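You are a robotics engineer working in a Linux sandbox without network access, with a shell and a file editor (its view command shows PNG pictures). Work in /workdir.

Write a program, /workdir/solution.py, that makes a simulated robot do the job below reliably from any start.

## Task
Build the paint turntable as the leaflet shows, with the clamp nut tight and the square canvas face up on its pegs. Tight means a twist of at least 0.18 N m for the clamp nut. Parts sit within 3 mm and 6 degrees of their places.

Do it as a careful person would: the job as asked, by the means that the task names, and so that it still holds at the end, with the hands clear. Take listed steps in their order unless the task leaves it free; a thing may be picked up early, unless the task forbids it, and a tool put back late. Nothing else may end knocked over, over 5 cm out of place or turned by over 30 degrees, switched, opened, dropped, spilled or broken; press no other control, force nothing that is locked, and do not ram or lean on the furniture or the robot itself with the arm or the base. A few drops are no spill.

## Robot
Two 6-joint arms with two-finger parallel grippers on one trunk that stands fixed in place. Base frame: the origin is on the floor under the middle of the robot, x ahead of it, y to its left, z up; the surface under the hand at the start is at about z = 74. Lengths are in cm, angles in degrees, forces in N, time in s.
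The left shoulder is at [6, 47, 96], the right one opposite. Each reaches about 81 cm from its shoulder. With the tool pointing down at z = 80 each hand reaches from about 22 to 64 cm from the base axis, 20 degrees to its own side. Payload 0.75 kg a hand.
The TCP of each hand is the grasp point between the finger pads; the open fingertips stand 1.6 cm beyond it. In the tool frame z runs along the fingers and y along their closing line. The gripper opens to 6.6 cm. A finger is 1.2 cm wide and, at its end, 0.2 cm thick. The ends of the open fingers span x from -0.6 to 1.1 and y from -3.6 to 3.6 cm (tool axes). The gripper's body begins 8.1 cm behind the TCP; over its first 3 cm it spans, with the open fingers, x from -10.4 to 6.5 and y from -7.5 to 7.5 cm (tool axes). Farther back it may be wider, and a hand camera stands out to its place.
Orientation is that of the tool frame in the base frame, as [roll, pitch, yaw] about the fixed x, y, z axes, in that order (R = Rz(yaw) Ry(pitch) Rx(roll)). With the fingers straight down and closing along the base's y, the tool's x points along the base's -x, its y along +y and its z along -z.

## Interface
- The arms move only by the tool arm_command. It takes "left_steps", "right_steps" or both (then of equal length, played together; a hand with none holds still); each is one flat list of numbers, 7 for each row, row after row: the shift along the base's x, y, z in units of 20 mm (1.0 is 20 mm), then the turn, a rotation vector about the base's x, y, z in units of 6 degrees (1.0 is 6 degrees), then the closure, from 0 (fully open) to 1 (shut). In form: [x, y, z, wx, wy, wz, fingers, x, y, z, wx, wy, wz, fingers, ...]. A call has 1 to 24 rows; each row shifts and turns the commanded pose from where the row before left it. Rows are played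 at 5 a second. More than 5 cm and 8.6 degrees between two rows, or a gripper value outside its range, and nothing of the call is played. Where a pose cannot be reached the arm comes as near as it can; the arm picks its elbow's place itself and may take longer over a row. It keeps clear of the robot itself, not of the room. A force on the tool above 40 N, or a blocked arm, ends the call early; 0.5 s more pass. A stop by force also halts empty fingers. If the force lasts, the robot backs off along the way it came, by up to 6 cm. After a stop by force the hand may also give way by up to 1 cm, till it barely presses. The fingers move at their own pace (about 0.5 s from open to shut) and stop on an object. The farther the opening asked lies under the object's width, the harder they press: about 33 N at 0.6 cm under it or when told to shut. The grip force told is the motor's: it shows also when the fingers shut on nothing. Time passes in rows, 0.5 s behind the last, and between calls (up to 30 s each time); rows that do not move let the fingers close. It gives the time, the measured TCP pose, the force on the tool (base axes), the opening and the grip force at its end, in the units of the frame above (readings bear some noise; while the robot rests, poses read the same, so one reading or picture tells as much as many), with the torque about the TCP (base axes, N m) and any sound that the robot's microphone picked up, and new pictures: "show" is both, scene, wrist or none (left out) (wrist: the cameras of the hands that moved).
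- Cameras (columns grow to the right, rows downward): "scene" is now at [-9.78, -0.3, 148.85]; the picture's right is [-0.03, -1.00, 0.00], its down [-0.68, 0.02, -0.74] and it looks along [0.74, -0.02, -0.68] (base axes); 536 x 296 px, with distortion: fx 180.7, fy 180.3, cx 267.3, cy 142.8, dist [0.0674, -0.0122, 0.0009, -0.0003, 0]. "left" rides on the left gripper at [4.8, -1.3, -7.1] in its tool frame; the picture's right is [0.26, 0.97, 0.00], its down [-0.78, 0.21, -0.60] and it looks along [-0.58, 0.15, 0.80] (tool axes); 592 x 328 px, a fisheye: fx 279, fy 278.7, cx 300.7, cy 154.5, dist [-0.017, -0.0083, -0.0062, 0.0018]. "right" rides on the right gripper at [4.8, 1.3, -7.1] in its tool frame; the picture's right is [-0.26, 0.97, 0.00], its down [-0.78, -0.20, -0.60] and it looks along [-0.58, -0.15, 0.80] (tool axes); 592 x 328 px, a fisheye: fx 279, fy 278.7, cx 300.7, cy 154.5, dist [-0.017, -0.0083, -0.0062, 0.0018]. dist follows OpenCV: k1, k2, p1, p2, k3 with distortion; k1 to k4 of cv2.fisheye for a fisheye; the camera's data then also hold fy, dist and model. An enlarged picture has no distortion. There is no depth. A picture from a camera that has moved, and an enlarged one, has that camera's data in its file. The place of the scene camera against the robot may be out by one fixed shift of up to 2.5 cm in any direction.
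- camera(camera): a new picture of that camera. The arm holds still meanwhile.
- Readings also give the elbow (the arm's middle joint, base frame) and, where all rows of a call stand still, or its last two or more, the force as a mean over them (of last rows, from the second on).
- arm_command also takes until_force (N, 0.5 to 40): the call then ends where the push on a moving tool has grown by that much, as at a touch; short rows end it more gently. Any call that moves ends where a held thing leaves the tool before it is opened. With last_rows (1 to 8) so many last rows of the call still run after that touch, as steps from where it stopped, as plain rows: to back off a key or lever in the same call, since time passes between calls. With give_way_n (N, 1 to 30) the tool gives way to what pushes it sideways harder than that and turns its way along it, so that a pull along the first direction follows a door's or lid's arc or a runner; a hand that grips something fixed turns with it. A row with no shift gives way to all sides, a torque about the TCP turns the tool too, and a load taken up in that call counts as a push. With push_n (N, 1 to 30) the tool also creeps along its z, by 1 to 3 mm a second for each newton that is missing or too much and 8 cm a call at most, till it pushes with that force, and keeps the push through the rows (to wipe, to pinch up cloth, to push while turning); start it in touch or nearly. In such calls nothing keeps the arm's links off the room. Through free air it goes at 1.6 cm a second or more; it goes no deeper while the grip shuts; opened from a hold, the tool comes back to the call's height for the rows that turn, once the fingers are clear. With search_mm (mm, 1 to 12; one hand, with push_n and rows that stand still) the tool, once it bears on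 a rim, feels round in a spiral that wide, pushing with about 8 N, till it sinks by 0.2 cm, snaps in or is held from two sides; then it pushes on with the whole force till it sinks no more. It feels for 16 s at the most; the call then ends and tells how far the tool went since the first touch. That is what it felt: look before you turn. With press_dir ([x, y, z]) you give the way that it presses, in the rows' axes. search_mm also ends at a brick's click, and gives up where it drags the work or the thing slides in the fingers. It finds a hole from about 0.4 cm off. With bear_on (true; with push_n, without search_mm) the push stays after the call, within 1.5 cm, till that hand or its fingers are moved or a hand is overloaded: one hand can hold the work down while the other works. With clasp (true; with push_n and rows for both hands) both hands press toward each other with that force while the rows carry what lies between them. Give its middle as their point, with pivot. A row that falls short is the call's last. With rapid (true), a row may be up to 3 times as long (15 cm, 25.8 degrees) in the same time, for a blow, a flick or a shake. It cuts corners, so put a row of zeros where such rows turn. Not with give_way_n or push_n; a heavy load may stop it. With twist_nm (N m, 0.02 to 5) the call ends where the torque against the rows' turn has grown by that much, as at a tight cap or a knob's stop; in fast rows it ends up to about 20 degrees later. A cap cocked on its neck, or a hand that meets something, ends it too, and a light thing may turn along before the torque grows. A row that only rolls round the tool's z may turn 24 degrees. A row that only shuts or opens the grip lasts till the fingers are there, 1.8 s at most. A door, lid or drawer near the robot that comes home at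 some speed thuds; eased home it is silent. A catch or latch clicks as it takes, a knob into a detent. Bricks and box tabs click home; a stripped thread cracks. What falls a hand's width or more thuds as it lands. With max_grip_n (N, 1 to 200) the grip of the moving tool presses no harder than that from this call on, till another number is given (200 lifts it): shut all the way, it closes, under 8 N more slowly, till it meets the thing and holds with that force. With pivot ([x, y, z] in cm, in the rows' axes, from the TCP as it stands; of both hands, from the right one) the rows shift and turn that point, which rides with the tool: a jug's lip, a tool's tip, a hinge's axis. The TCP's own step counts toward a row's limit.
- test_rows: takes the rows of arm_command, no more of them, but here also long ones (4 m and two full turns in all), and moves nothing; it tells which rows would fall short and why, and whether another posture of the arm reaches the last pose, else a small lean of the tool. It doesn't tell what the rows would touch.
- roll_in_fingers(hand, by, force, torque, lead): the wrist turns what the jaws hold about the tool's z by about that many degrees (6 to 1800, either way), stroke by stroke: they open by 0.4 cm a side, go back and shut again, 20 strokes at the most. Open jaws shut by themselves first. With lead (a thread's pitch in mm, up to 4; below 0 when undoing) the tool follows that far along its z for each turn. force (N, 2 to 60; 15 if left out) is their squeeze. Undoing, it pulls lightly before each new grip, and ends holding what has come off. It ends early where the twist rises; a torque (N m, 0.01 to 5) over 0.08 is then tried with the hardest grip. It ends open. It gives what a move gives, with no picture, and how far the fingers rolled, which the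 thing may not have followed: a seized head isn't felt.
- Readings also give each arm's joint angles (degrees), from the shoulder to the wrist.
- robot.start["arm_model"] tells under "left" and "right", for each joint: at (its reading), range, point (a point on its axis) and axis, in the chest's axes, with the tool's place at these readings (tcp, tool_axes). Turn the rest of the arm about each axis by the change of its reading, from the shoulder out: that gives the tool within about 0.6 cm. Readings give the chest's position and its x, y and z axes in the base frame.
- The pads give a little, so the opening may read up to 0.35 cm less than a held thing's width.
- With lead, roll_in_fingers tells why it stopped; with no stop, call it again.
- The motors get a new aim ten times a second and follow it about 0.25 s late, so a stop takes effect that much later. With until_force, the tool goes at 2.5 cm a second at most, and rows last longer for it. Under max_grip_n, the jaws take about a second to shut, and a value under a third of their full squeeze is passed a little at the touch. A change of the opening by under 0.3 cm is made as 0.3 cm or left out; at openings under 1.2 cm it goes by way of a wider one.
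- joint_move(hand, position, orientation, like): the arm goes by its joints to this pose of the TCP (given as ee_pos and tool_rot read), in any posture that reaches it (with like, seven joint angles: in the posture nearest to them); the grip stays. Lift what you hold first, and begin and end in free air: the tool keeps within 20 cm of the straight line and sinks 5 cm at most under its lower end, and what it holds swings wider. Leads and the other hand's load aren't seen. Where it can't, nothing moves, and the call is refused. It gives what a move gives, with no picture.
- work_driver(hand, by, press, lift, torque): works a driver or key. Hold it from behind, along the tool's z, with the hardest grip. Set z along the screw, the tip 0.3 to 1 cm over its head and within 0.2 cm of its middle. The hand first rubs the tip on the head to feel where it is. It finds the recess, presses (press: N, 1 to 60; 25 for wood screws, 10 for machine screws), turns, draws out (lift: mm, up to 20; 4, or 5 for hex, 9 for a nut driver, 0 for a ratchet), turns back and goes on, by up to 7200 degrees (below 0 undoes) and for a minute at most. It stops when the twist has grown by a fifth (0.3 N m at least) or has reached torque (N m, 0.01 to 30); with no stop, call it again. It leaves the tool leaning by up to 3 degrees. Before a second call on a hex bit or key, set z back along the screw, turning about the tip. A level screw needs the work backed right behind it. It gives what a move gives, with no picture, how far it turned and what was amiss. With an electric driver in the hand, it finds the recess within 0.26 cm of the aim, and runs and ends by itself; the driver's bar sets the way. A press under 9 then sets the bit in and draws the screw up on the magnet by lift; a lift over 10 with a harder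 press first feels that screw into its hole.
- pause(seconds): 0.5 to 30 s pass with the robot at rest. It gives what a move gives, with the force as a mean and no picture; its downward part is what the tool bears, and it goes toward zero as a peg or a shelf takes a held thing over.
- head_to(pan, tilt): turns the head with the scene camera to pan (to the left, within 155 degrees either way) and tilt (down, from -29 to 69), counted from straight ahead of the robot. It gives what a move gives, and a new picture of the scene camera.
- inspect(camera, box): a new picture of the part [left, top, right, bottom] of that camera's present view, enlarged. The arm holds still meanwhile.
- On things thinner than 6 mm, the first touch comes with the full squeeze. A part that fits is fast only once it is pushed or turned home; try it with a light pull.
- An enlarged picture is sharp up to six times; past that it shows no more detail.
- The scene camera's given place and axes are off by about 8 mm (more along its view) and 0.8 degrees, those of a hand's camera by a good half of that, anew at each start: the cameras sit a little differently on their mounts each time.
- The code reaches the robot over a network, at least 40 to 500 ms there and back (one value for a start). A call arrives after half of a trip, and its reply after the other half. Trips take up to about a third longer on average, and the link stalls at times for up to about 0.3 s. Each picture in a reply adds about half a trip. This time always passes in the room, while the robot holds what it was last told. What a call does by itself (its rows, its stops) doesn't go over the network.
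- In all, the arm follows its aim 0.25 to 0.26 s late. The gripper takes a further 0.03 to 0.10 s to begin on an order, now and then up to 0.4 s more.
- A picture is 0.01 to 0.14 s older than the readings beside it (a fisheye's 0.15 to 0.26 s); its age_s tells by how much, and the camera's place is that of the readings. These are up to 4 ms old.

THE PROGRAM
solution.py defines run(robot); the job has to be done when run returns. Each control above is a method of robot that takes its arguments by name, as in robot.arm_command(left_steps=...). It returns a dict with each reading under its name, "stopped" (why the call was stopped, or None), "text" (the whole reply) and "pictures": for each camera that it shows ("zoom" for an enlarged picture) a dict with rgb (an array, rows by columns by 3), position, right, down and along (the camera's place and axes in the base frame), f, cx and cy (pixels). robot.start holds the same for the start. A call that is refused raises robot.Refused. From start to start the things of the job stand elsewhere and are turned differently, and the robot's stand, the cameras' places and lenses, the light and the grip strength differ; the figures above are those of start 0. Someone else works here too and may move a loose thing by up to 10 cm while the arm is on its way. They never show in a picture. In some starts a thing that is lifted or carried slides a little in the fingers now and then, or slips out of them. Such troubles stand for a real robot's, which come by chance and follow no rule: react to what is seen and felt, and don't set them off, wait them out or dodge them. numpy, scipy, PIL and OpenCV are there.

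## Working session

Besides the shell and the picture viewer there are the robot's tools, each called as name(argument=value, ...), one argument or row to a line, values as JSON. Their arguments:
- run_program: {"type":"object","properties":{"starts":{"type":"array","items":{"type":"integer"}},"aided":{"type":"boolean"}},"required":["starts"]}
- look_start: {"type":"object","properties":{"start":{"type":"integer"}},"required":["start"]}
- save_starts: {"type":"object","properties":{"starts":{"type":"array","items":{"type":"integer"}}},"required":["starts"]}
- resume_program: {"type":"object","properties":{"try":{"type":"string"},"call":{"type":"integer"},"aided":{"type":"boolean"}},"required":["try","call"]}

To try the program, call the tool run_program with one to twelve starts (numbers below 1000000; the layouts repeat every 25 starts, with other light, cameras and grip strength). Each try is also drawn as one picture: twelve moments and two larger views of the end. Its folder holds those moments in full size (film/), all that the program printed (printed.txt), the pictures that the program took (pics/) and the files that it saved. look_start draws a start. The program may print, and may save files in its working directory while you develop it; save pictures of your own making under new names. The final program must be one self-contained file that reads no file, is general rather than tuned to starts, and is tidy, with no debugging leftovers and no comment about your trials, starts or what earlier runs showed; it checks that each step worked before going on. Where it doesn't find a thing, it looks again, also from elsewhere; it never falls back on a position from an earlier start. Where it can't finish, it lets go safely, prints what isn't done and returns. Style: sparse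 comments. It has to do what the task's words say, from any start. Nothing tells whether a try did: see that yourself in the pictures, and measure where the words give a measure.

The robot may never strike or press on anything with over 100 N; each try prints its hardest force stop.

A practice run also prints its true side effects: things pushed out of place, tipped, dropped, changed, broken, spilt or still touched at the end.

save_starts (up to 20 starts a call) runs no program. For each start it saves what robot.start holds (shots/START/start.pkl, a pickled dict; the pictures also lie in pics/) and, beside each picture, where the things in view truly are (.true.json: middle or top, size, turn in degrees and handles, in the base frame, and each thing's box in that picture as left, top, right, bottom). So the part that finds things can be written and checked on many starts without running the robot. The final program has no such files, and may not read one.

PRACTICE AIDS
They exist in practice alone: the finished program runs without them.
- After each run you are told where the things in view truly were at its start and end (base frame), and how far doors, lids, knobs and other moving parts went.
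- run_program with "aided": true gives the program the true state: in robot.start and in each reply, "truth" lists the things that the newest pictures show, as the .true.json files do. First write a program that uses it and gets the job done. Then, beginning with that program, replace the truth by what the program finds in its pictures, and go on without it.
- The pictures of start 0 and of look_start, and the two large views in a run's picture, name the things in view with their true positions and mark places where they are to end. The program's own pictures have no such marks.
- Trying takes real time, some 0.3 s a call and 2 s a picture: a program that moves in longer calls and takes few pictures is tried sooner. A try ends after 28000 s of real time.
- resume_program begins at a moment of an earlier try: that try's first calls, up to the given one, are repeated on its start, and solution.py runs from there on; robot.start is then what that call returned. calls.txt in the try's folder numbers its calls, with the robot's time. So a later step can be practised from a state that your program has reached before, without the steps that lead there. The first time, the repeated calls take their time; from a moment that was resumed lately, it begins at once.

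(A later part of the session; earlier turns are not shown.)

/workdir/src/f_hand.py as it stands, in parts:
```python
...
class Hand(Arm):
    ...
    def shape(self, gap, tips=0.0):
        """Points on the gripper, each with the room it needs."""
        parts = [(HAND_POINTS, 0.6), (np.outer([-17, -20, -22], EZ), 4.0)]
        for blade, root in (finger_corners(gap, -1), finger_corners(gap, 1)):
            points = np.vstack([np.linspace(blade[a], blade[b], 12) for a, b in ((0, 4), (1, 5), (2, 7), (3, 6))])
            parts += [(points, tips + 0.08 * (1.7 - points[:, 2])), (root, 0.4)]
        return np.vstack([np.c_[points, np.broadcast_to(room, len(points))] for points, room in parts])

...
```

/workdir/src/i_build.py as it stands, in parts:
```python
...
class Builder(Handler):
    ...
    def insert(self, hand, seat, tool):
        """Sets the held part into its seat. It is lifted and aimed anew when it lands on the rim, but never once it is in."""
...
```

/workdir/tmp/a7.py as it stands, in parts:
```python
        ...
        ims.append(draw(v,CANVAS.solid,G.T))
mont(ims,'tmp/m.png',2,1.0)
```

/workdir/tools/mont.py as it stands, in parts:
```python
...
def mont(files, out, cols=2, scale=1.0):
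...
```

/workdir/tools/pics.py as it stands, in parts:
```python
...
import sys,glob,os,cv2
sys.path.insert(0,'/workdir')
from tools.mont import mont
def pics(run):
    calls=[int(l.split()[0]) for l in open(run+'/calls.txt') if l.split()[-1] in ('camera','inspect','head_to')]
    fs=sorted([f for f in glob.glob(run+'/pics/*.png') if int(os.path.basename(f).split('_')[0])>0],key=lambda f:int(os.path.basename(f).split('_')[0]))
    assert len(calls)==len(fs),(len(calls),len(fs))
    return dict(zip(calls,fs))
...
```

```bash
cd /workdir && cat > tools/some.py <<'E'
"""python tools/some.py RUN cols scale n n n ...: montage of these calls' pictures -> tmp/m.png"""
import sys,cv2
sys.path.insert(0,'/workdir')
from tools.pics import pics
from tools.mont import mont
p=pics(sys.argv[1]); ims=[]
for n in map(int,sys.argv[4:]):
    im=cv2.imread(p[n]); h,w=im.shape[:2]; s=min(500/w,360/h)
    im=cv2.resize(im,None,fx=s,fy=s,interpolation=cv2.INTER_AREA); cv2.putText(im,str(n),(50,30),0,1,(0,255,255),2); ims.append(im)
mont(ims,'tmp/m.png',int(sys.argv[2]),float(sys.argv[3]))
E
python tools/some.py runs/080_start113 5 0.6 160 161 164 168 169 172 176 177 180 184 185 188 328 329 332; cp tmp/m.png tmp/m1.png; python tools/some.py runs/080_start113 4 0.7 1144 1146 1148 1150 1152 1158 1162 1163 $(python -c "
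import sys; sys.path.insert(0,'.')
from tools.pics import pics
print(*[n for n in pics('runs/080_start113') if n>1163][:12])"); grep -h -B3 "left the tool\|slipped out" runs/07*/log.txt | grep -i "setback\|left the\|leg " | cut -c1-140 | head -50
```

```text
   STOP 499 stopped in row 4 (left hand): the held thing left the tool; the commanded pose is now the measured one
Setback: the left arm was stopped: stopped in row 4 (left hand): the held thing left the tool; the commanded pose is now the measured one
   STOP 134 stopped in row 6 (left hand): the held thing left the tool; the commanded pose is now the measured one
Setback: the left arm was stopped: stopped in row 6 (left hand): the held thing left the tool; the commanded pose is now the measured one
   STOP 202 stopped in row 6 (left hand): the held thing left the tool; the commanded pose is now the measured one
Setback: the left arm was stopped: stopped in row 6 (left hand): the held thing left the tool; the commanded pose is now the measured one
   STOP 524 stopped in row 3 (left hand): the held thing left the tool; the commanded pose is now the measured one
Setback: the left arm was stopped: stopped in row 3 (left hand): the held thing left the tool; the commanded pose is now the measured one
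   STOP 84 stopped in row 6 (right hand): the held thing left the tool; the commanded pose is now the measured one
Setback: the right arm was stopped: stopped in row 6 (right hand): the held thing left the tool; the commanded pose is now the measured one
   STOP 220 stopped in row 3 (left hand): the held thing left the tool; the commanded pose is now the measured one
Setback: the left arm was stopped: stopped in row 3 (left hand): the held thing left the tool; the commanded pose is now the measured one
leg canvas right [ 2.11 -7.4   0.83] lean 81 True 0.0 [51.28 -3.56 84.51]
   STOP 670 stopped in row 6 (right hand): the held thing left the tool; the commanded pose is now the measured one
Setback: the right arm was stopped: stopped in row 6 (right hand): the held thing left the tool; the commanded pose is now the measured one
leg wall right [ 0.11  0.   11.1 ] lean 0 True 0.0 [43.5  -9.36 76.1 ]
   STOP 922 stopped in row 4 (right hand): the held thing left the tool; the commanded pose is now the measured one
Setback: the right arm was stopped: stopped in row 4 (right hand): the held thing left the tool; the commanded pose is now the measured one
leg hub left [0.52 0.   3.03] lean 30 True 0.0 [40.09 -4.   77.42]
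   STOP 128 stopped in row 6 (left hand): the held thing left the tool; the commanded pose is now the measured one
Setback: the left arm was stopped: stopped in row 6 (left hand): the held thing left the tool; the commanded pose is now the measured one
leg wall right [ 0.11  0.   11.1 ] lean 0 True 0.0 [ 50.55 -16.99  76.1 ]
   STOP 753 stopped in row 4 (right hand): the held thing left the tool; the commanded pose is now the measured one
Setback: the right arm was stopped: stopped in row 4 (right hand): the held thing left the tool; the commanded pose is now the measured one
leg wall right [-3.15  0.   11.09] lean 29 True 0.0 [50.79  8.61 78.68]
   STOP 803 stopped in row 5 (right hand): the held thing left the tool; the commanded pose is now the measured one
Setback: the right arm was stopped: stopped in row 5 (right hand): the held thing left the tool; the commanded pose is now the measured one
leg canvas right [ 2.11 -7.4   0.83] lean 81 True 0.0 [50.98 -3.87 84.51]
   STOP 595 stopped in row 6 (right hand): the held thing left the tool; the commanded pose is now the measured one
Setback: the right arm was stopped: stopped in row 6 (right hand): the held thing left the tool; the commanded pose is now the measured one
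leg canvas right [ 2.11 -7.4   0.83] lean 81 True 0.0 [50.98 -3.87 84.51]
   STOP 610 stopped in row 6 (right hand): the held thing left the tool; the commanded pose is now the measured one
Setback: the right arm was stopped: stopped in row 6 (right hand): the held thing left the tool; the commanded pose is now the measured one
   STOP 66 stopped in row 4 (left hand): the held thing left the tool; the commanded pose is now the measured one
Setback: the left arm was stopped: stopped in row 4 (left hand): the held thing left the tool; the commanded pose is now the measured one
Setback: no clear way for the left hand
   STOP 215 stopped in row 5 (left hand): the held thing left the tool; the commanded pose is now the measured one
Setback: the left arm was stopped: stopped in row 5 (left hand): the held thing left the tool; the commanded pose is now the measured one
   STOP 893 stopped in row 4 (right hand): the held thing left the tool; the commanded pose is now the measured one
Setback: the right arm was stopped: stopped in row 4 (right hand): the held thing left the tool; the commanded pose is now the measured one
Setback: the washer slipped out of the fingers
```

View /workdir/tmp/m1.png

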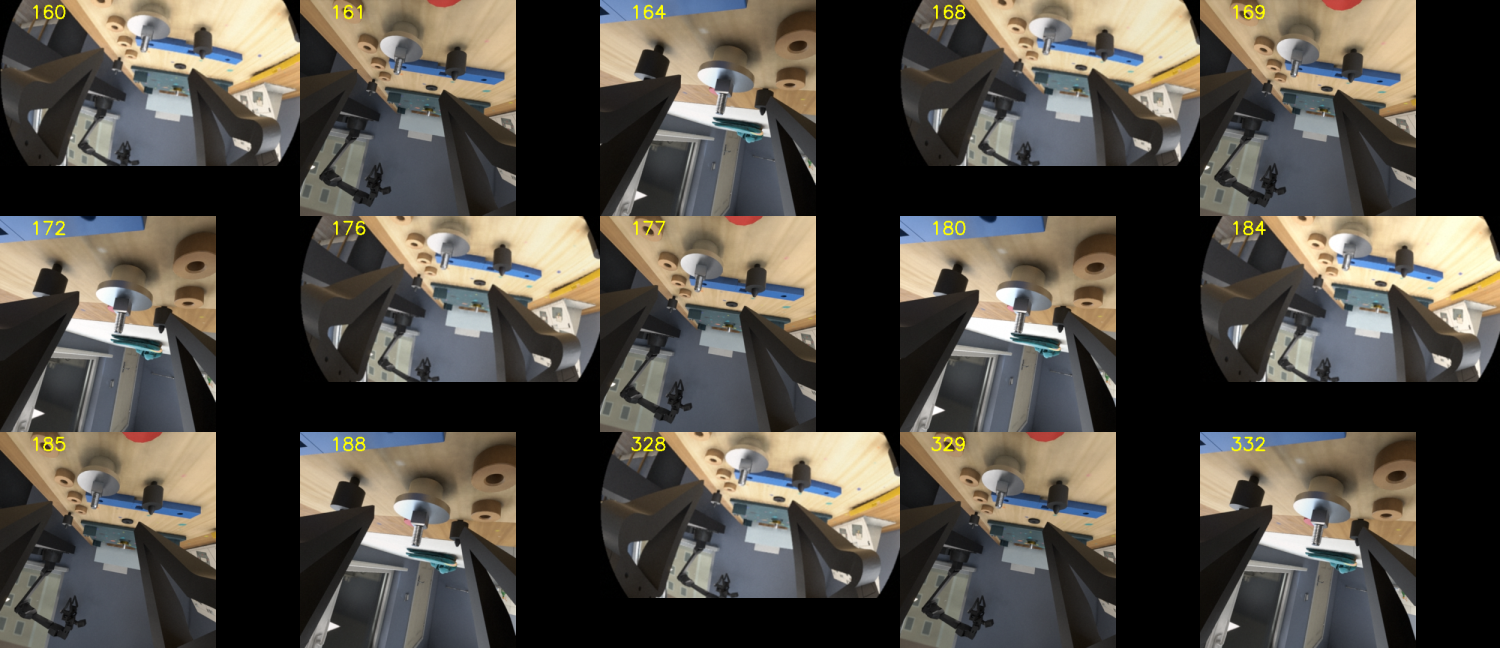

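View /workdir/tmp/m.png

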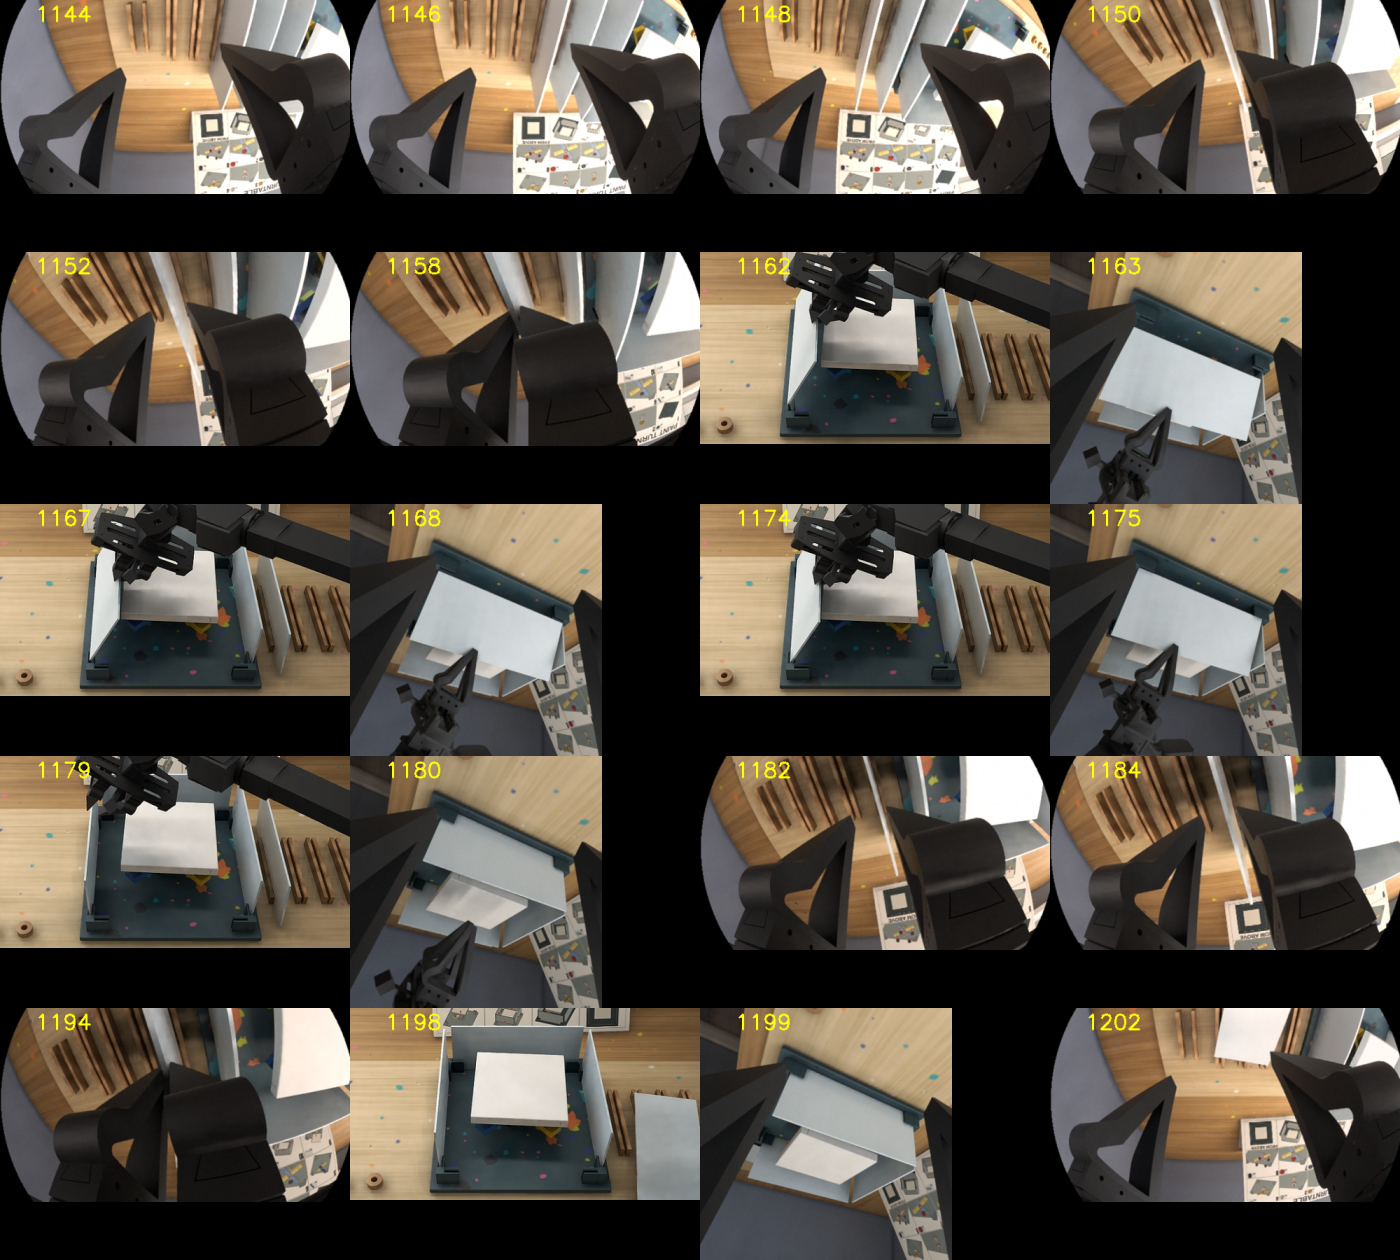

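```bash
cd /workdir && cat head.py | head -90; for r in runs/07[678]_start*; do echo "== $r"; awk '/^leg washer/{p=1} /^leg clamp/{p=0} p' $r/log.txt | grep "^leg\|^ \*\|Setback" | cut -c1-95 | sed 's/  */ /g' | head -9; done 2>/dev/null | head -120
```

```text
import sys,time; sys.path.insert(0,'/workdir')
from dev import *
TRUE={'thrust bearing':'bearing','hub':'hub','yellow arm':'arm','blue arm':'arm','washer':'washer','clamp nut':'nut','peg':'peg','canvas':'square canvas','wall':'wall'}
def near_truth(b,kind,T,r): return [t for t in truth_of(b,TRUE[kind.name]) if np.linalg.norm(t[0]-apply(T,kind.middle))<r]
def note(b,tag,h,seat):
    T=h.T@h.held.T; G=seat.kind.nearest(b.place_of(seat),T)
    print(' *',b.robot.n,tag,seat.kind.name,show(offset(T,G)),'%.2f'%h.held.score,'gap',h.gap,apply(T,seat.kind.middle),near_truth(b,seat.kind,T,2.5))
    keep(b.last_view,f'{b.robot.n}_{tag}',(seat.kind.solid,T),(Group(b.turning_parts()),b.base@b.rotor) if seat.turning else (Group(b.fixed_parts()),b.base))
    if seat.kind not in LOOSE: keep(b.last_wide,f'{b.robot.n}_{tag}w',(seat.kind.solid,T),(Group(b.fixed_parts()),b.base))
Builder.note=note
def _sp(s,a,r):
    keep(s.last_view,f'{s.robot.n}_sight',(a[1].kind.solid,r[0].T))
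    return f'{s.robot.n} {a[1].kind.name} h %.2f score %.2f'%(r[1],r[0].score)+str(near_truth(s,a[1].kind,r[0].T,4))
def _sb(s,a,r):
    tag=f'{s.robot.n}_built{int(r.T[0,3])}{int(r.T[1,3])}'
    keep(s.last_view,tag,(r.kind.solid,r.T))
    if len(a[0])>1: keep(s.last_wide,tag+'w',(r.kind.solid,r.T))
    return f'{s.robot.n} {r.kind.name} {show(offset(r.T,s.place_of(a[1])))} score %.2f'%r.score+str(r.middle)+str(near_truth(s,r.kind,r.T,4))
def _pk(s,a,r):
    h=a[0]
    if r: keep(s.last_view,f'{s.robot.n}_held',(h.held.kind.solid,h.T@h.held.T))
    return f'{s.robot.n} {r}'+(f' gap {h.gap} score %.2f crooked {h.crooked()} '%h.held.score+str(show(offset(h.held.T,inv(a[2])))) if r else '')
def _spot(s,a,r):
    if not r or a[1].kind.long: keep(a[0],f'{s.robot.n}_spot',(a[1].kind.solid,a[1].T))
    return f'{s.robot.n} '+a[1].kind.name+' '+str(r)+' %.2f'%a[1].score+str(a[1].middle)+' tilt %.0f'%(angle_between(a[1].T[:3,2],EZ)/DEG)+str(near_truth(s,a[1].kind,a[1].T,3))
class Tee:
    def __init__(s): s.f=open('log.txt','w',1); s.out=sys.stdout; s.short=[]
    def write(s,t): s.f.write(t)
    def flush(s): s.f.flush()
def watchers():
    watch(Fitter,'sight_part',_sp); watch(Finisher,'sight_built',_sb); watch(Handler,'pick',_pk); watch(Handler,'spot',_spot)
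    watch(Handler,'check_base',lambda s,a,r:'%.2f'%r+str(show(offset(s.base,s.anchor))))
    watch(Handler,'check_rotor',lambda s,a,r:'%.2f'%r+str(show(offset(s.rotor,pose()))))
    watch(Handler,'press',lambda s,a,r:'%.2f'%r)
    watch(Handler,'survey',lambda s,a,r:' '.join('%s%s%.2f'%(t.kind.name[:4],t.middle.round(1),t.score) for t in s.things if t.kind in LOOSE))
def logged(robot,body):
    import traceback,resource
    tee=sys.stdout=Tee(); t0=time.time(); spy=Spy(robot); watchers()
    try: body(spy)
    except Exception: traceback.print_exc(file=sys.stdout)
    sys.stdout=tee.out; tee.f.close()
    lines=[l[:110] for l in open('log.txt').read().split('\n') if l.startswith(('Setback','Traceback','Not done','The turn','RESULT'))]
    print('\n'.join(lines[:7]+lines[7:][-1:]))
    print('calls',spy.n,'clock',spy.clock,'real %.0f cpu %.0f mem %d'%(time.time()-t0,time.process_time(),resource.getrusage(0).ru_maxrss/1000))
_run=run
def full(robot):
    f=Job.persist; count=[0]
    def persist(s,*a):
        r=f(s,*a); save(s,f's{count[0]}'); count[0]+=1; return r
    Job.persist=persist
    logged(robot,_run)
== runs/076_start30
leg washer left [-0.2 0. 1.89] lean 18 False 0.0 [44.95 0.21 76.1 ]
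leg washer right [-0.34 0. 1.9 ] lean 26 True 0.0 [55.35 -5.24 81.44]
 * 453 washer [ 0.09 -0.25 3.38 -0.01 -0.27 0. ] 0.77 gap 2.46 [55.35 -5.42 85.15] [([54.8,
 * 456 washer [-0.06 0.01 2.14 0.23 0.34 0. ] 0.79 gap 2.46 [55.24 -5.09 83.9 ] [([54.7,
 * 464 washer [ 0.21 0.18 1.37 0.68 -0.16 0. ] 0.80 gap 2.46 [55.48 -5. 83.17] [([54.9,
 * 467 washer [ 0.03 -0.01 1.98 -0.34 0.36 -0. ] 0.79 gap 2.46 [55.25 -5.2 83.7 ] [([54.7,
 * 484 washer [-0.07 -0.09 1.25 -1.67 2.34 -0.01] 0.74 gap 2.67 [55.06 -5.36 83.03] [([54.6,
 * 487 washer [-0.01 -0.01 2.14 0.4 -1.28 -0.01] 0.73 gap 2.67 [55.2 -5.23 83.9 ] [([54.7,
 * 496 washer [-0.06 -0.05 1.01 0.43 -0.99 -0. ] 0.72 gap 2.67 [55.09 -5.31 82.78] [([54.7,
== runs/076_start37
leg washer left [-0.62 0. 1.79] lean 42 True 0.0 [51.37 -3.49 81.47]
 * 338 washer [ 0.17 0.32 3.43 0.23 -0.39 0. ] 0.65 gap 2.48 [51.39 -3.32 85.2 ] [([50.9,
 * 341 washer [ 0.06 -0.06 2.14 0.06 -0.26 0. ] 0.62 gap 2.48 [51.26 -3.69 83.93] [([50.8,
 * 351 washer [-0.07 0.1 1.25 0.7 0.55 0.01] 0.60 gap 2.66 [51.11 -3.53 83.04] [([50.7,
== runs/076_start43
leg washer left [-0.91 0. 1.24]
leg washer left [-0.47 0. 1.86] lean 34 True 0.0 [45.03 -4.27 81.62]
 * 521 washer [-0.09 0.18 3.74 0.05 -0.21 0. ] 0.63 gap 2.37 [45.15 -4.21 85.74] [([45.7,
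 * 529 washer [ 0.01 0.05 1.97 -0.43 -0.24 -0. ] 0.63 gap 2.37 [45.25 -4.36 83.99] [([45.8,
 * 538 washer [ 0.13 -0.07 1.46 -0.22 -0.88 0. ] 0.66 gap 2.37 [45.4 -4.53 83.51] [([45.9,
 * 543 washer [ 0.02 0.06 2.02 0.13 -0.87 0.01] 0.64 gap 2.37 [45.26 -4.39 84.08] [([45.8,
 * 550 washer [-0.17 0.12 1.32 0.04 0.46 0. ] 0.62 gap 2.55 [45.09 -4.35 83.34] [([45.7,
 * 553 washer [ 0.05 0. 2.03 -0.95 -0.56 -0.01] 0.62 gap 2.63 [45.3 -4.44 84.02] [([45.9,
 * 564 washer [-0.05 -0. 0.86 -0.01 0.07 -0. ] 0.66 gap 2.63 [45.2 -4.47 82.89] [([45.8,
== runs/076_start53
leg washer left [-0.2 0. 1.89] lean 18 True 0.0 [40.21 -4.06 81.4 ]
leg washer left [-0.34 0. 1.9 ] lean 26 True 0.0 [40.21 -4.06 81.4 ]
 * 340 washer [-0.26 0.41 2.67 0.56 0.54 -0. ] 0.63 gap 2.42 [40.04 -3.74 84.46] [([40.5,
 * 347 washer [-0.07 0.07 2.06 -1. -0.63 0. ] 0.64 gap 2.42 [40.31 -4.08 83.8 ] [([40.7,
 * 353 washer [-0.03 0.05 0.85 0.03 -0.35 0. ] 0.65 gap 2.62 [40.26 -4.07 82.6 ] [([40.7,
== runs/076_start60
leg washer left [-0.34 0. 1.9 ] lean 26 False 0.0 [40.43 -3.52 76.1 ]
leg washer right [-0.03 0. 1.86] lean 10 True 0.0 [ 45.91 -14.05 81.36]
 * 388 washer [ 0.27 -0.36 3.58 0.64 -0.65 -0. ] 0.74 gap 2.41 [ 46.21 -14.12 85.21] [([46
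 * 391 washer [ 0.04 -0.12 2.17 -0.36 0.11 -0. ] 0.71 gap 2.4 [ 45.96 -13.87 83.82] [([45.
 * 398 washer [-0.07 -0.08 0.84 -0.7 1.51 -0. ] 0.69 gap 2.63 [ 45.88 -13.83 82.46] [([45
== runs/076_start86
leg washer left [-0.47 0. 1.86] lean 34 True 0.0 [46.08 -4.07 81.52]
 * 327 washer [-0.24 -0.21 3.35 -0.12 -0.26 -0. ] 0.55 gap 2.35 [45.87 -4.29 85.25] [([45.5,
 * 330 washer [ 0. -0.02 2.07 -0.14 0.38 0. ] 0.55 gap 2.35 [46.13 -4.12 83.95] [([45.8,
 * 340 washer [-0.06 0. 1.09 -0.23 0.8 0. ] 0.58 gap 2.6 [46.07 -4.08 82.98] [([45.8, 
== runs/077_start25
leg washer left [0.68 0. 1.68] lean 30 True 0.0 [46.15 -3.86 81.62]
 * 337 washer [-0.08 -0.22 3.65 -0.33 0.2 0. ] 0.71 gap 2.38 [45.94 -3.85 85.4 ] [([45.8,
 * 340 washer [ 0.01 -0.02 1.92 1.09 0.14 -0.01] 0.69 gap 2.38 [45.99 -3.63 83.68] [([45.9,
 * 344 washer [-0.06 -0.03 0.92 2.16 1.31 -0.01] 0.69 gap 2.59 [45.91 -3.67 82.61] [([45.8,
== runs/077_start26
leg washer left [-0.47 0. 1.86] lean 34 True 0.0 [45.89 -8.78 81.5 ]
Setback: the washer slipped out of the fingers
leg washer left [-0.47 0. 1.86] lean 34 True 0.0 [45.75 -8.6 81.44]
 * 331 washer [ 0.4 -0.56 2.72 -3.73 -3.13 -0.04] 0.62 gap 2.43 [46.37 -9.26 84.56] [([46.1,
 * 335 washer [-0.02 0.01 1.86 0.19 -0.41 -0. ] 0.56 gap 2.43 [45.92 -8.73 83.65] [([45.7,
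 * 343 washer [ 0.09 -0.05 1. 1.62 0.67 0. ] 0.54 gap 2.62 [46.02 -8.74 82.8 ] [([45.8,
== runs/077_start34
leg washer left [0.68 0. 1.68] lean 29 True 0.0 [50.28 -3.81 81.36]
 * 308 washer [ 0.25 0.1 3.36 1.98 -0.6 0. ] 0.65 gap 2.42 [50.61 -3.64 84.9 ] [([51.1,
 * 312 washer [ 0.1 0.03 2.13 0.18 -0.44 0.01] 0.65 gap 2.42 [50.43 -3.7 83.65] [([50.9,
 * 321 washer [ 0.02 0.05 0.97 0.92 1.61 -0.02] 0.72 gap 2.62 [50.34 -3.68 82.52] [([50.8,
== runs/077_start39
leg washer left [-0.62 0. 1.79] lean 42 True 0.0 [51.53 -3.94 81.58]
 * 300 washer [ 0.33 -0.06 2.44 -10.04 -15.29 -0.16] 0.42 gap 2.41 [51.67 -3.91 84.32] [(
 * 303 washer [ 0.31 -0.2 1.86 -0.27 -2.54 -0.02] 0.65 gap 2.41 [51.85 -4.09 83.82] [([51.2,
 * 310 washer [ 0.04 -0.08 1.54 0.01 -1.54 -0.01] 0.63 gap 2.41 [51.59 -3.99 83.46] [([50.9,
== runs/077_start55
leg washer left [-0.34 0. 1.9 ] lean 26 False 0.0 [46.14 -3.75 76.1 ]
leg washer right [-0.34 0. 1.9 ] lean 27 True 0.0 [56.43 -9.43 81.44]
 * 363 washer [ 0.21 0.12 3.5 0.58 -1.02 0. ] 0.68 gap 2.37 [56.57 -9.41 85.16] [([56.0,
 * 366 washer [-0.12 -0. 1.91 -0.28 0.07 0. ] 0.73 gap 2.37 [56.25 -9.51 83.56] [([55.7,
 * 376 washer [ 0.01 0.03 1.09 0.06 0.21 -0. ] 0.75 gap 2.62 [56.39 -9.42 82.75] [([55.9,
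== runs/077_start78
leg washer left [-0.34 0. 1.9 ] lean 26 True 0.0 [40.31 -4.02 81.5 ]
 * 272 washer [ 0.26 0.07 3.23 -0.52 -0.95 -0.01] 0.54 gap 2.43 [40.61 -3.98 85.06] [([41.0,
 * 275 washer [-0.04 0.03 2.19 -0.48 0.01 0. ] 0.58 gap 2.43 [40.33 -4.07 84. ] [([40.7,
 * 285 washer [-0.02 0.02 0.98 0.54 0.68 -0. ] 0.60 gap 2.62 [40.32 -4.05 82.79] [([40.8,
== runs/078_start51
leg washer left [0.59 0. 1.75] lean 22 False 0.0 [35.52 -3.05 76.1 ]
leg washer right [-0.03 0. 1.86] lean 11 True 0.0 [46.07 -8.5 81.53]
 * 415 washer [ 0.19 0.14 3.71 -0.2 -0.31 -0. ] 0.69 gap 2.36 [46.14 -8.51 85.28] [([46.0,
 * 418 washer [-0.07 0.08 2.15 -0.23 0.1 -0. ] 0.69 gap 2.36 [45.87 -8.57 83.71] [([45.8,
 * 428 washer [ 0.1 0.05 1.4 -0.85 0.15 -0.01] 0.70 gap 2.36 [46.05 -8.6 83. ] [([45.9,
== runs/078_start52
leg washer left [0.68 0. 1.68] lean 30 False 0.0 [50.47 16.4 74.9 ]
leg washer left [-0.62 0. 1.79] lean 43 True 0.0 [56.65 -3.61 81.5 ]
 * 384 washer [ 0.02 -0.03 3.45 -0.7 -0.63 -0. ] 0.61 gap 2.35 [56.67 -3.65 85.28] [([55.8,
 * 387 washer [-0.04 0.02 2.06 -0.25 -0.29 -0. ] 0.62 gap 2.35 [56.62 -3.6 83.87] [([55.8,
 * 394 washer [-0.03 -0.02 1.07 0.09 0.32 0. ] 0.58 gap 2.59 [56.6 -3.65 82.94] [([55.8,
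== runs/078_start62
leg washer left [-0.47 0. 1.86] lean 34 True 0.0 [51.07 -3.71 81.49]
 * 308 washer [-0.35 -0.06 3.36 -0.36 0.27 -0. ] 0.65 gap 2.43 [50.91 -3.78 85.03] [([50.4,
 * 312 washer [ 0.07 -0.15 2.02 -0.69 -0.31 -0. ] 0.68 gap 2.43 [51.3 -3.79 83.8 ] [([50.7,
 * 320 washer [-0.02 0.05 1.1 -0.06 0.58 0. ] 0.67 gap 2.66 [51.17 -3.63 82.84] [([50.7,
== runs/078_start65
leg washer left [-0.47 0. 1.86] lean 34 True 0.0 [46.03 -8.47 81.35]
 * 299 washer [ 0.26 -0.17 3.18 -1.84 -2.09 -0.01] 0.58 gap 2.31 [46.2 -8.6 84.97] [([46.1,
 * 302 washer [-0.08 0.1 2.16 0.22 -0.19 0. ] 0.56 gap 2.31 [45.9 -8.36 83.92] [([45.7,
 * 310 washer [-0.18 0.18 1.12 0.76 0.58 0. ] 0.56 gap 2.55 [45.8 -8.28 82.89] [([45.7,
== runs/078_start67
leg washer left [-0.47 0. 1.86] lean 34 True 0.0 [46.2 -8.69 81.48]
 * 349 washer [-0.21 -0.19 3.17 -0.49 -0.72 -0. ] 0.61 gap 2.48 [46.18 -8.89 85. ] [([45.5,
 * 352 washer [-0.02 -0.01 2.27 0.16 -0.8 -0.01] 0.63 gap 2.48 [46.39 -8.74 84.1 ] [([45.7,
 * 359 washer [ 0.02 0.15 1.38 -0.49 0.47 0. ] 0.61 gap 2.66 [46.31 -8.62 83.11] [([45.8,
 * 362 washer [-0.05 -0.05 1.99 -1.11 -0.39 -0. ] 0.58 gap 2.66 [46.3 -8.75 83.8 ] [([45.8,
 * 371 washer [-0.03 -0.05 0.49 1.2 0.95 -0. ] 0.61 gap 2.66 [46.34 -8.77 82.31] [([45.8,
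== runs/078_start85
leg washer left [-0.34 0. 1.9 ] lean 26 False 0.0 [40.58 -3.21 76.1 ]
leg washer left [-0.34 0. 1.9 ] lean 26 False 0.0 [40.58 -3.21 76.1 ]
leg washer right [-0.03 0. 1.86] lean 10 True 0.0 [ 46.13 -13.72 81.28]
 * 357 washer [ 0.26 -0.02 3.27 -0.24 -0.46 0. ] 0.72 gap 2.43 [ 46.33 -13.74 84.92] [([46
 * 360 washer [-0.05 0.01 2.17 -0.28 0.93 -0.01] 0.70 gap 2.43 [ 46.01 -13.72 83.82] [([45
 * 369 washer [ 0.08 0.01 1.41 -2.52 1.71 0. ] 0.75 gap 2.43 [ 46.21 -13.66 83.06] [([45
```

```bash
cd /workdir && cat src/d_vision.py | sed -n 45,170p; sed -n 125,205p src/e_arm.py
```

```text
    def sample(self, image, uv):
        uv = uv.astype(np.float32)
        return cv2.remap(image, uv[..., 0], uv[..., 1], cv2.INTER_LINEAR, borderMode=cv2.BORDER_REPLICATE)


class Trace:
    """A body's outline laid over a picture, with the picture's edges found across it."""

    def __init__(self, view, body, T, reach, screen=None):
        eye = view.T[:3, 3]
        edges = body.edges(apply(inv(T), eye))
        world = moved(T, edges)
        self.all = len(edges)
        uv = view.pixels(world[:, :3])
        keep = view.usable(uv) & ((world[:, :3] - eye) @ view.T[:3, 2] > 1)
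        for other in filter(None, (screen, view.screen)):
            keep &= ~other.hides(world[:, :3], eye)
        self.view, self.local, world, self.uv = view, edges[keep, :3], world[keep], uv[keep]
        along = view.pixels(world[:, :3] + 0.01 * world[:, 3:]) - self.uv
        self.span, along = np.linalg.norm(along, axis=1), unit(along)
        self.normal = along[:, ::-1] * [1, -1]
        self.shift, self.strength = np.zeros((2, len(along), 4))
        if len(along):
            self.find_edges(along, reach)

    def find_edges(self, along, reach):
        ticks = np.arange(-reach - 2, reach + 3)
        line = self.uv[:, None] + self.normal[:, None] * ticks[:, None]
        colour = sum(self.view.sample(self.view.tone, line + k * along[:, None]) for k in (-1.5, 0, 1.5)) / 3
        slope = np.linalg.norm(colour[:, 2:] - colour[:, :-2], axis=2) / 2
        a, b, c = slope[:, :-2], slope[:, 1:-1], slope[:, 2:]
        peak = np.where((b > a) & (b >= c) & self.view.usable(line[:, 2:-2], 0), b, 0)
        where = ticks[2:-2] + 0.5 * (a - c) / np.minimum(a - 2 * b + c, -1e-6)
        best = np.argsort(-peak, axis=1)[:, :4]
        self.shift = np.take_along_axis(where, best, 1)
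        peak = np.maximum(np.take_along_axis(peak, best, 1) - 1.0, 0)
        self.strength = peak ** 2 / (peak ** 2 + 9.0)

    def across(self, T):
        return ((self.view.pixels(apply(T, self.local)) - self.uv) * self.normal).sum(1)

    def misses(self, T, spread):
        """For each point the distance to its likeliest edge, and how well that edge matches."""
        gap = self.shift - self.across(T)[:, None]
        match = self.strength * np.exp(-0.5 * (gap / spread) ** 2)
        best = match.argmax(1)[:, None]
        return np.take_along_axis(gap, best, 1)[:, 0], np.take_along_axis(match, best, 1)[:, 0]

    def slopes(self, T):
        now = self.across(T)
        return np.array([self.across(nudged(T, x)) - now for x in np.eye(6) * 1e-4]).T * 1e4


class Fit:
    """The pose T at which a body's outline best matches the pictures, held near `prior` by `sigma`.

    `score` is the share of the outline that matches, `evidence` also grows with its length in the pictures.
    """

    def __init__(self, views, body, start, sigma, reaches=(10, 4), prior=None, screen=None):
        self.T, self.score, self.count, self.seen, self.evidence = start, 0.0, 0, 0.0, -np.inf
        prior = start if prior is None else prior
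        sigma = np.asarray(sigma, float)
        held = np.diag(1 / sigma ** 2) if sigma.ndim == 1 else np.linalg.inv(sigma)
        self.cov = np.linalg.inv(held)
        for reach in reaches:
            traces = [Trace(view, view.body or body, self.T, reach, screen) for view in views]
            whole = sum(t.all for t in traces)
            traces = [t for t in traces if len(t.uv)]
            if sum(len(t.uv) for t in traces) < 12:
                self.score, self.count = 0.0, 0
                return
            J = np.vstack([t.slopes(self.T) for t in traces])
            for spread in np.maximum(reach * np.array([0.6, 0.5, 0.4, 0.3, 0.25, 0.2]), 0.8):
                miss, match = np.hstack([t.misses(self.T, spread) for t in traces])
                weight = match / (2 * spread) ** 2
                normal = J.T @ (J * weight[:, None]) + held
                self.T = nudged(self.T, np.linalg.solve(normal, J.T @ (weight * miss) - held @ offset(self.T, prior)))
        self.cov = np.linalg.inv(normal)
        match = np.hstack([t.misses(self.T, 1.0)[1] for t in traces])
        self.score, self.count, self.seen = match.mean(), len(match), len(match) / whole
        self.evidence = (match - 0.3) @ np.hstack([t.span for t in traces])


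def edge_maps(view, slack):
    """For eight directions, how clearly an edge runs across that direction near each pixel."""
    if slack not in view.maps:
        gx, gy = (cv2.Sobel(view.tone, cv2.CV_32F, a, 1 - a, ksize=3) / 8 for a in (1, 0))
        xx, xy, yy = (cv2.blur((a * b).sum(2), (3, 3)) for a, b in ((gx, gx), (gx, gy), (gy, gy)))
        disc = cv2.getStructuringElement(cv2.MORPH_ELLIPSE, (2 * slack + 1,) * 2)
        maps = []
        for k in range(8):
            c, s = np.float32(np.cos(k * np.pi / 4)), np.float32(np.sin(k * np.pi / 4))
            aligned = np.maximum((xx - yy) * c + 2 * xy * s - 0.6 * (xx + yy), 0) * 2.5
            clear = aligned / (aligned + 25)
            maps.append(0.7 * cv2.dilate(clear, disc) + 0.3 * cv2.blur(clear, (slack + 1 | 1,) * 2))
        view.maps[slack] = np.where(view.blind, 0.25, np.array(maps))
    return view.maps[slack]


def search(view, body, poses, shifts, slack, keep=3, screen=None):
    """The best few of `poses` moved by any of `shifts`, by how much of the outline falls on edges."""
    maps, eye, found = edge_maps(view, slack), view.T[:3, 3], []
    for T in poses:
        world = moved(T, body.edges(apply(inv(T), eye)))
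        for other in filter(None, (screen, view.screen)):
            world = world[~other.hides(world[:, :3], eye)]
        world = world[::len(world) // 150 + 1]
        if not len(world):
            continue
        along = view.pixels(world[:, :3] + 0.01 * world[:, 3:]) - view.pixels(world[:, :3])
        bins = np.rint(np.arctan2(-along[:, 0], along[:, 1]) / (np.pi / 8)).astype(int) % 8
        uv = np.rint(view.pixels(world[None, :, :3] + shifts[:, None])).astype(int)
        at = np.clip(uv, 0, [view.width - 1, view.height - 1])
        score = np.where((at == uv).all(2), maps[bins, at[..., 1], at[..., 0]], 0.2).mean(1)
        for _ in range(keep):
            best = score.argmax()
            found.append((score[best], shifted(T, shifts[best])))
            score[np.abs(uv[:, ::8] - uv[best, ::8]).mean((1, 2)) < slack] = 0
    return [T for _, T in sorted(found, key=lambda item: -item[0])[:keep]]


def lattice(step, *halves):
    return np.array(list(itertools.product(*[step * np.arange(-int(h / step), int(h / step) + 1) for h in halves])))


        self.gap, self.grip_force, self.reply = told["finger_gap"], told["gripper_force"], reply

    @property
    def T(self):
        return forward(self.shoulder, self.read + self.zero)

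    def joints(self, T):
        return inverse(self.shoulder, T) - self.zero

    def strain(self, q):
        """0 for an easy posture, over 1 for one that is too near a joint's limit for fine work."""
        room = np.minimum(q - JOINT_LOW, JOINT_HIGH - q).min() / DEG
        return max(max(55 - q[2] / DEG, 0) ** 2 / 24 ** 2, (22 - room) / 18, (35 - q[4] / DEG) / 21)

    def led(self, q, way):
        """The commanded pose that brings the joints to q when they come the given way."""
        return forward(self.shoulder, q + self.friction.lead(q, way))

    def play(self, aims, **options):
        """Sends the commanded pose through `aims`."""
        poses = [self.aim]
        for aim in aims:
            poses += between(poses[-1], aim, 4.8, 8.4 * DEG)
        rows = [np.r_[offset(b, a) / ([2] * 3 + [6 * DEG] * 3), self.closure] for a, b in zip(poses, poses[1:])]
        for k in range(0, len(rows), 24):
            steps = [float(v) for v in np.concatenate(rows[k:k + 24])]
            self.take(self.robot.arm_command(**{self.name + "_steps": steps}, max_grip_n=self.squeeze, **options))
            if self.reply["stopped"]:
                self.aim = self.led(self.read, 0)
                self.friction.lose_track()
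                raise Trouble(f"the {self.name} arm was stopped: {self.reply['stopped']}")
        self.aim = poses[-1]

    def follow(self, path, free=True):
        """Moves through joint angles, leading each joint by its friction, and eases off at the end."""
        aims, way = [], np.zeros(6)
        self.friction.fade(np.abs(np.array(path) - self.read).max())
        for q, last in zip(path, [self.read] + path):
            way = np.where(np.abs(q - last) > 0.02 * DEG, np.sign(q - last), way)
            aims.append(self.led(q, way))
        self.play(aims + aims[-1:] * 2 + [self.led(path[-1], 0)])
        if free:
            self.friction.learn(path[-1], way, path[-1] - self.read)

    def go(self, *stops, step=3.0, free=True):
        poses = [self.T]
        for T in stops:
            poses += between(poses[-1], T, step)
        path = [self.joints(T) for T in poses[1:]]
        if (np.array(path) < JOINT_LOW + 5 * DEG).any() or (np.array(path) > JOINT_HIGH).any():
            raise Trouble(f"the {self.name} arm cannot reach that far")
        self.follow(path, free)

    def error(self, T, point, weight):
        return offset(T @ pose(point), self.T @ pose(point)) * weight

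    def inch(self, T, point=(0, 0, 0), weight=FINE, free=True, sinking=False):
        """A small move with those joints that gain more than their stick-slip spoils."""
        J = jacobian(self.shoulder, self.read + self.zero, point) * np.array(weight)[:, None]
        scatter = np.array([0.08, 0.1 * (not sinking), 0.14, 0.12, 0.12, 0.12]) * DEG
        error, options = self.error(T, point, weight), []
        for used in list(itertools.product((0, 1), repeat=6))[1:]:
            K = J * used
            step = np.linalg.solve(K.T @ K + 1e-2 * np.eye(6), K.T @ error)
            options.append((((K @ step - error) ** 2).sum() + ((K * scatter) ** 2).sum(), step))
        self.follow([self.read + min(options, key=first)[1]], free)

    def lean_on(self, T, force, point):
        """Moves a point of the tool toward its place in T while it exerts a force, and stays under load."""
        J = jacobian(self.shoulder, self.read + self.zero, point)
        step = np.linalg.solve(J, self.error(T, point, 1)) + J[:3].T @ force / STIFFNESS
        self.play([self.led(self.read + step, np.clip(step / (0.15 * DEG), -1, 1))] * 3)

    def settle(self, T, within=0.06, point=(0, 0, 0), weight=FINE, tries=7, free=True):
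        for _ in range(tries):
            miss = np.linalg.norm(self.error(T, point, weight))
            if miss < within:
                return True
            self.go(T, free=free) if miss > 0.5 else self.inch(T, point, weight, free)
        return False
```

```bash
cd /workdir; for r in 076_start37 077_start25 078_start52 079_start21 080_start45 080_start48 080_start113; do echo "$r $(stat -c '%z' runs/$r/film.png | cut -c1-19) dir $(stat -c '%w' runs/$r | cut -c1-19) $(grep -h real runs/$r/printed.txt)"; done; stat -c '%n %z' tmp/sol_079.py tmp/sol_080.py tmp/src_078; uptime; grep -n "class Spy" -A28 dev.py
```

```text
076_start37 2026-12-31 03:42:33 dir 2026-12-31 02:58:51 calls 996 clock 1703.1 real 2589 cpu 224 mem 637
077_start25 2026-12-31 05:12:17 dir 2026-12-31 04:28:25 calls 828 clock 1576.1 real 2602 cpu 212 mem 758
078_start52 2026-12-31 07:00:46 dir 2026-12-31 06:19:49 calls 979 clock 1634.0 real 2421 cpu 231 mem 673
079_start21 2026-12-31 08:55:32 dir 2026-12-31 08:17:36 
080_start45 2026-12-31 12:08:33 dir 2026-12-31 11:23:55 
080_start48 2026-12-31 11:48:53 dir 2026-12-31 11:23:54 
080_start113 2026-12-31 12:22:12 dir 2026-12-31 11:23:55 
tmp/sol_079.py 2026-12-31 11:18:53.924015039 +0000
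tmp/sol_080.py 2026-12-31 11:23:10.141707561 +0000
tmp/src_078 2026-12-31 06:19:10.427363792 +0000
 14:30:53 up 1 day, 11:09,  0 users,  load average: 0.01, 0.03, 0.00
59:class Spy:
60-    """counts calls; keeps the latest truth"""
61-    def __init__(self,robot,n=0): self._r=robot; self.n=n; self.start=robot.start; self.Refused=robot.Refused; self.clock=robot.start.get('clock',0); self.truth=robot.start.get('truth',[]); self.log=[]
62-    def __getattr__(self,k):
63-        f=getattr(self._r,k)
64-        def g(**kw):
65-            r=f(**kw); self.n+=1; self.clock=r.get('clock',self.clock); self.truth=r.get('truth',self.truth)
66-            if 'left_ee_pos' in r or 'right_ee_pos' in r: self.log.append((k,kw,{a:b for a,b in r.items() if a not in('pictures','truth')}))
67-            if r.get('stopped'): print('   STOP',self.n,r['stopped'])
68-            if 'sound' in r and r['sound']: print('   SOUND',self.n,r['sound'])
69-            return r
70-        return g
71-def _named(): return {k:v for k,v in _ns.items() if k.isupper() and isinstance(v,(Kind,Solid,Group,Seat))}
72-class _P(pickle.Pickler):
73-    def persistent_id(s,o):
74-        if isinstance(o,Spy): return 'ROBOT'
75-        if isinstance(o,(Kind,Solid,Group,Seat)): return next((k for k,v in _named().items() if v is o),None)
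76-class _U(pickle.Unpickler):
77-    def persistent_load(s,k): return s.spy if k=='ROBOT' else _ns[k]
78-def save(b,tag):
79-    b.last_view=b.last_wide=None
80-    _P(open(f'state_{tag}.pkl','wb')).dump((b.robot.n,b))
81-    print('## checkpoint',tag,'call',b.robot.n,'clock',b.robot.clock)
82-def restore(robot,path,cls=None):
83-    u=_U(open(path,'rb')); u.spy=Spy(robot); u.spy.n,b=u.load()
84-    if b.robot is None:
85-        b.robot=u.spy
86-        for h in b.hands: h.robot=u.spy
87-        b.things=[Thing(WALL, b.base @ T) for T in RACKED_WALLS] + [Thing(CANVAS, b.base @ RACKED_CANVAS)]
```

```bash
cd /workdir && cat > solution.py <<'E'
import sys; sys.path.insert(0,'/workdir')
from head import *
def run(robot): print(robot.pause(seconds=0.5)['clock'])
E
```

```text
(no output)
```

run_program(
  starts=[0],
  aided=true,
)

```text
start 0: the program ran to its end; ended at 1 s after 1 calls; force stops 0; side effects: none; picture: runs/081_start0/film.png
truly, at the start (base frame, cm): thrust bearing middle [30.4, 17.9, 75.4], turned 171.0 degrees; turntable hub middle [40.3, 24.5, 77.5], turned -90.0 degrees; turntable arm middle [51.3, 28.6, 75.5], turned -80.0 degrees; turntable arm middle [56.8, 26.0, 75.5], turned -90.0 degrees; thick washer middle [43.8, 15.3, 75.1], turned 20.0 degrees; canvas peg middle [40.2, 19.5, 77.0], turned -88.0 degrees; canvas peg middle [61.5, 31.9, 77.0], turned -167.0 degrees; canvas peg middle [48.7, 14.2, 77.0], turned -155.0 degrees; canvas peg middle [29.1, 27.6, 77.0], turned 117.0 degrees; square canvas middle [45.8, -41.6, 82.5], turned -90.0 degrees; splash wall middle [45.8, -21.9, 80.4], turned 0.0 degrees; splash wall middle [45.8, -26.4, 80.4], turned 0.0 degrees; splash wall middle [45.8, -30.9,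 80.4], turned 0.0 degrees; splash wall middle [45.8, -35.4, 80.4], turned 0.0 degrees; clamp nut middle [63.6, 27.0, 75.2], turned 63.0 degrees; turntable base middle [45.8, -4.0, 77.2], turned -90.0 degrees
truly, at the end (base frame, cm): thrust bearing middle [30.4, 17.9, 75.4], turned 171.0 degrees; turntable hub middle [40.3, 24.5, 77.5], turned -90.0 degrees; turntable arm middle [51.3, 28.6, 75.5], turned -80.0 degrees; turntable arm middle [56.8, 26.0, 75.5], turned -90.0 degrees; thick washer middle [43.8, 15.3, 75.1], turned 20.0 degrees; canvas peg middle [40.2, 19.5, 77.0], turned -88.0 degrees; canvas peg middle [61.5, 31.9, 77.0], turned -167.0 degrees; canvas peg middle [48.7, 14.2, 77.0], turned -155.0 degrees; canvas peg middle [29.1, 27.6, 77.0], turned 117.0 degrees; square canvas middle [45.8, -41.6, 82.5], turned -90.0 degrees; splash wall middle [45.8, -21.9, 80.4], turned 0.0 degrees; splash wall middle [45.8, -26.4, 80.4], turned 0.0 degrees; splash wall middle [45.8, -30.9, 80.4], turned 0.0 degrees; splash wall middle [45.8, -35.4, 80.4], turned 0.0 degrees; clamp nut middle [63.6, 27.0, 75.2], turned 63.0 degrees; turntable base middle [45.8, -4.0, 77.2], turned -90.0 degrees
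1.1
```

```bash
cd /workdir && cp tmp/sol_080.py solution.py
```

```text
(no output)
```

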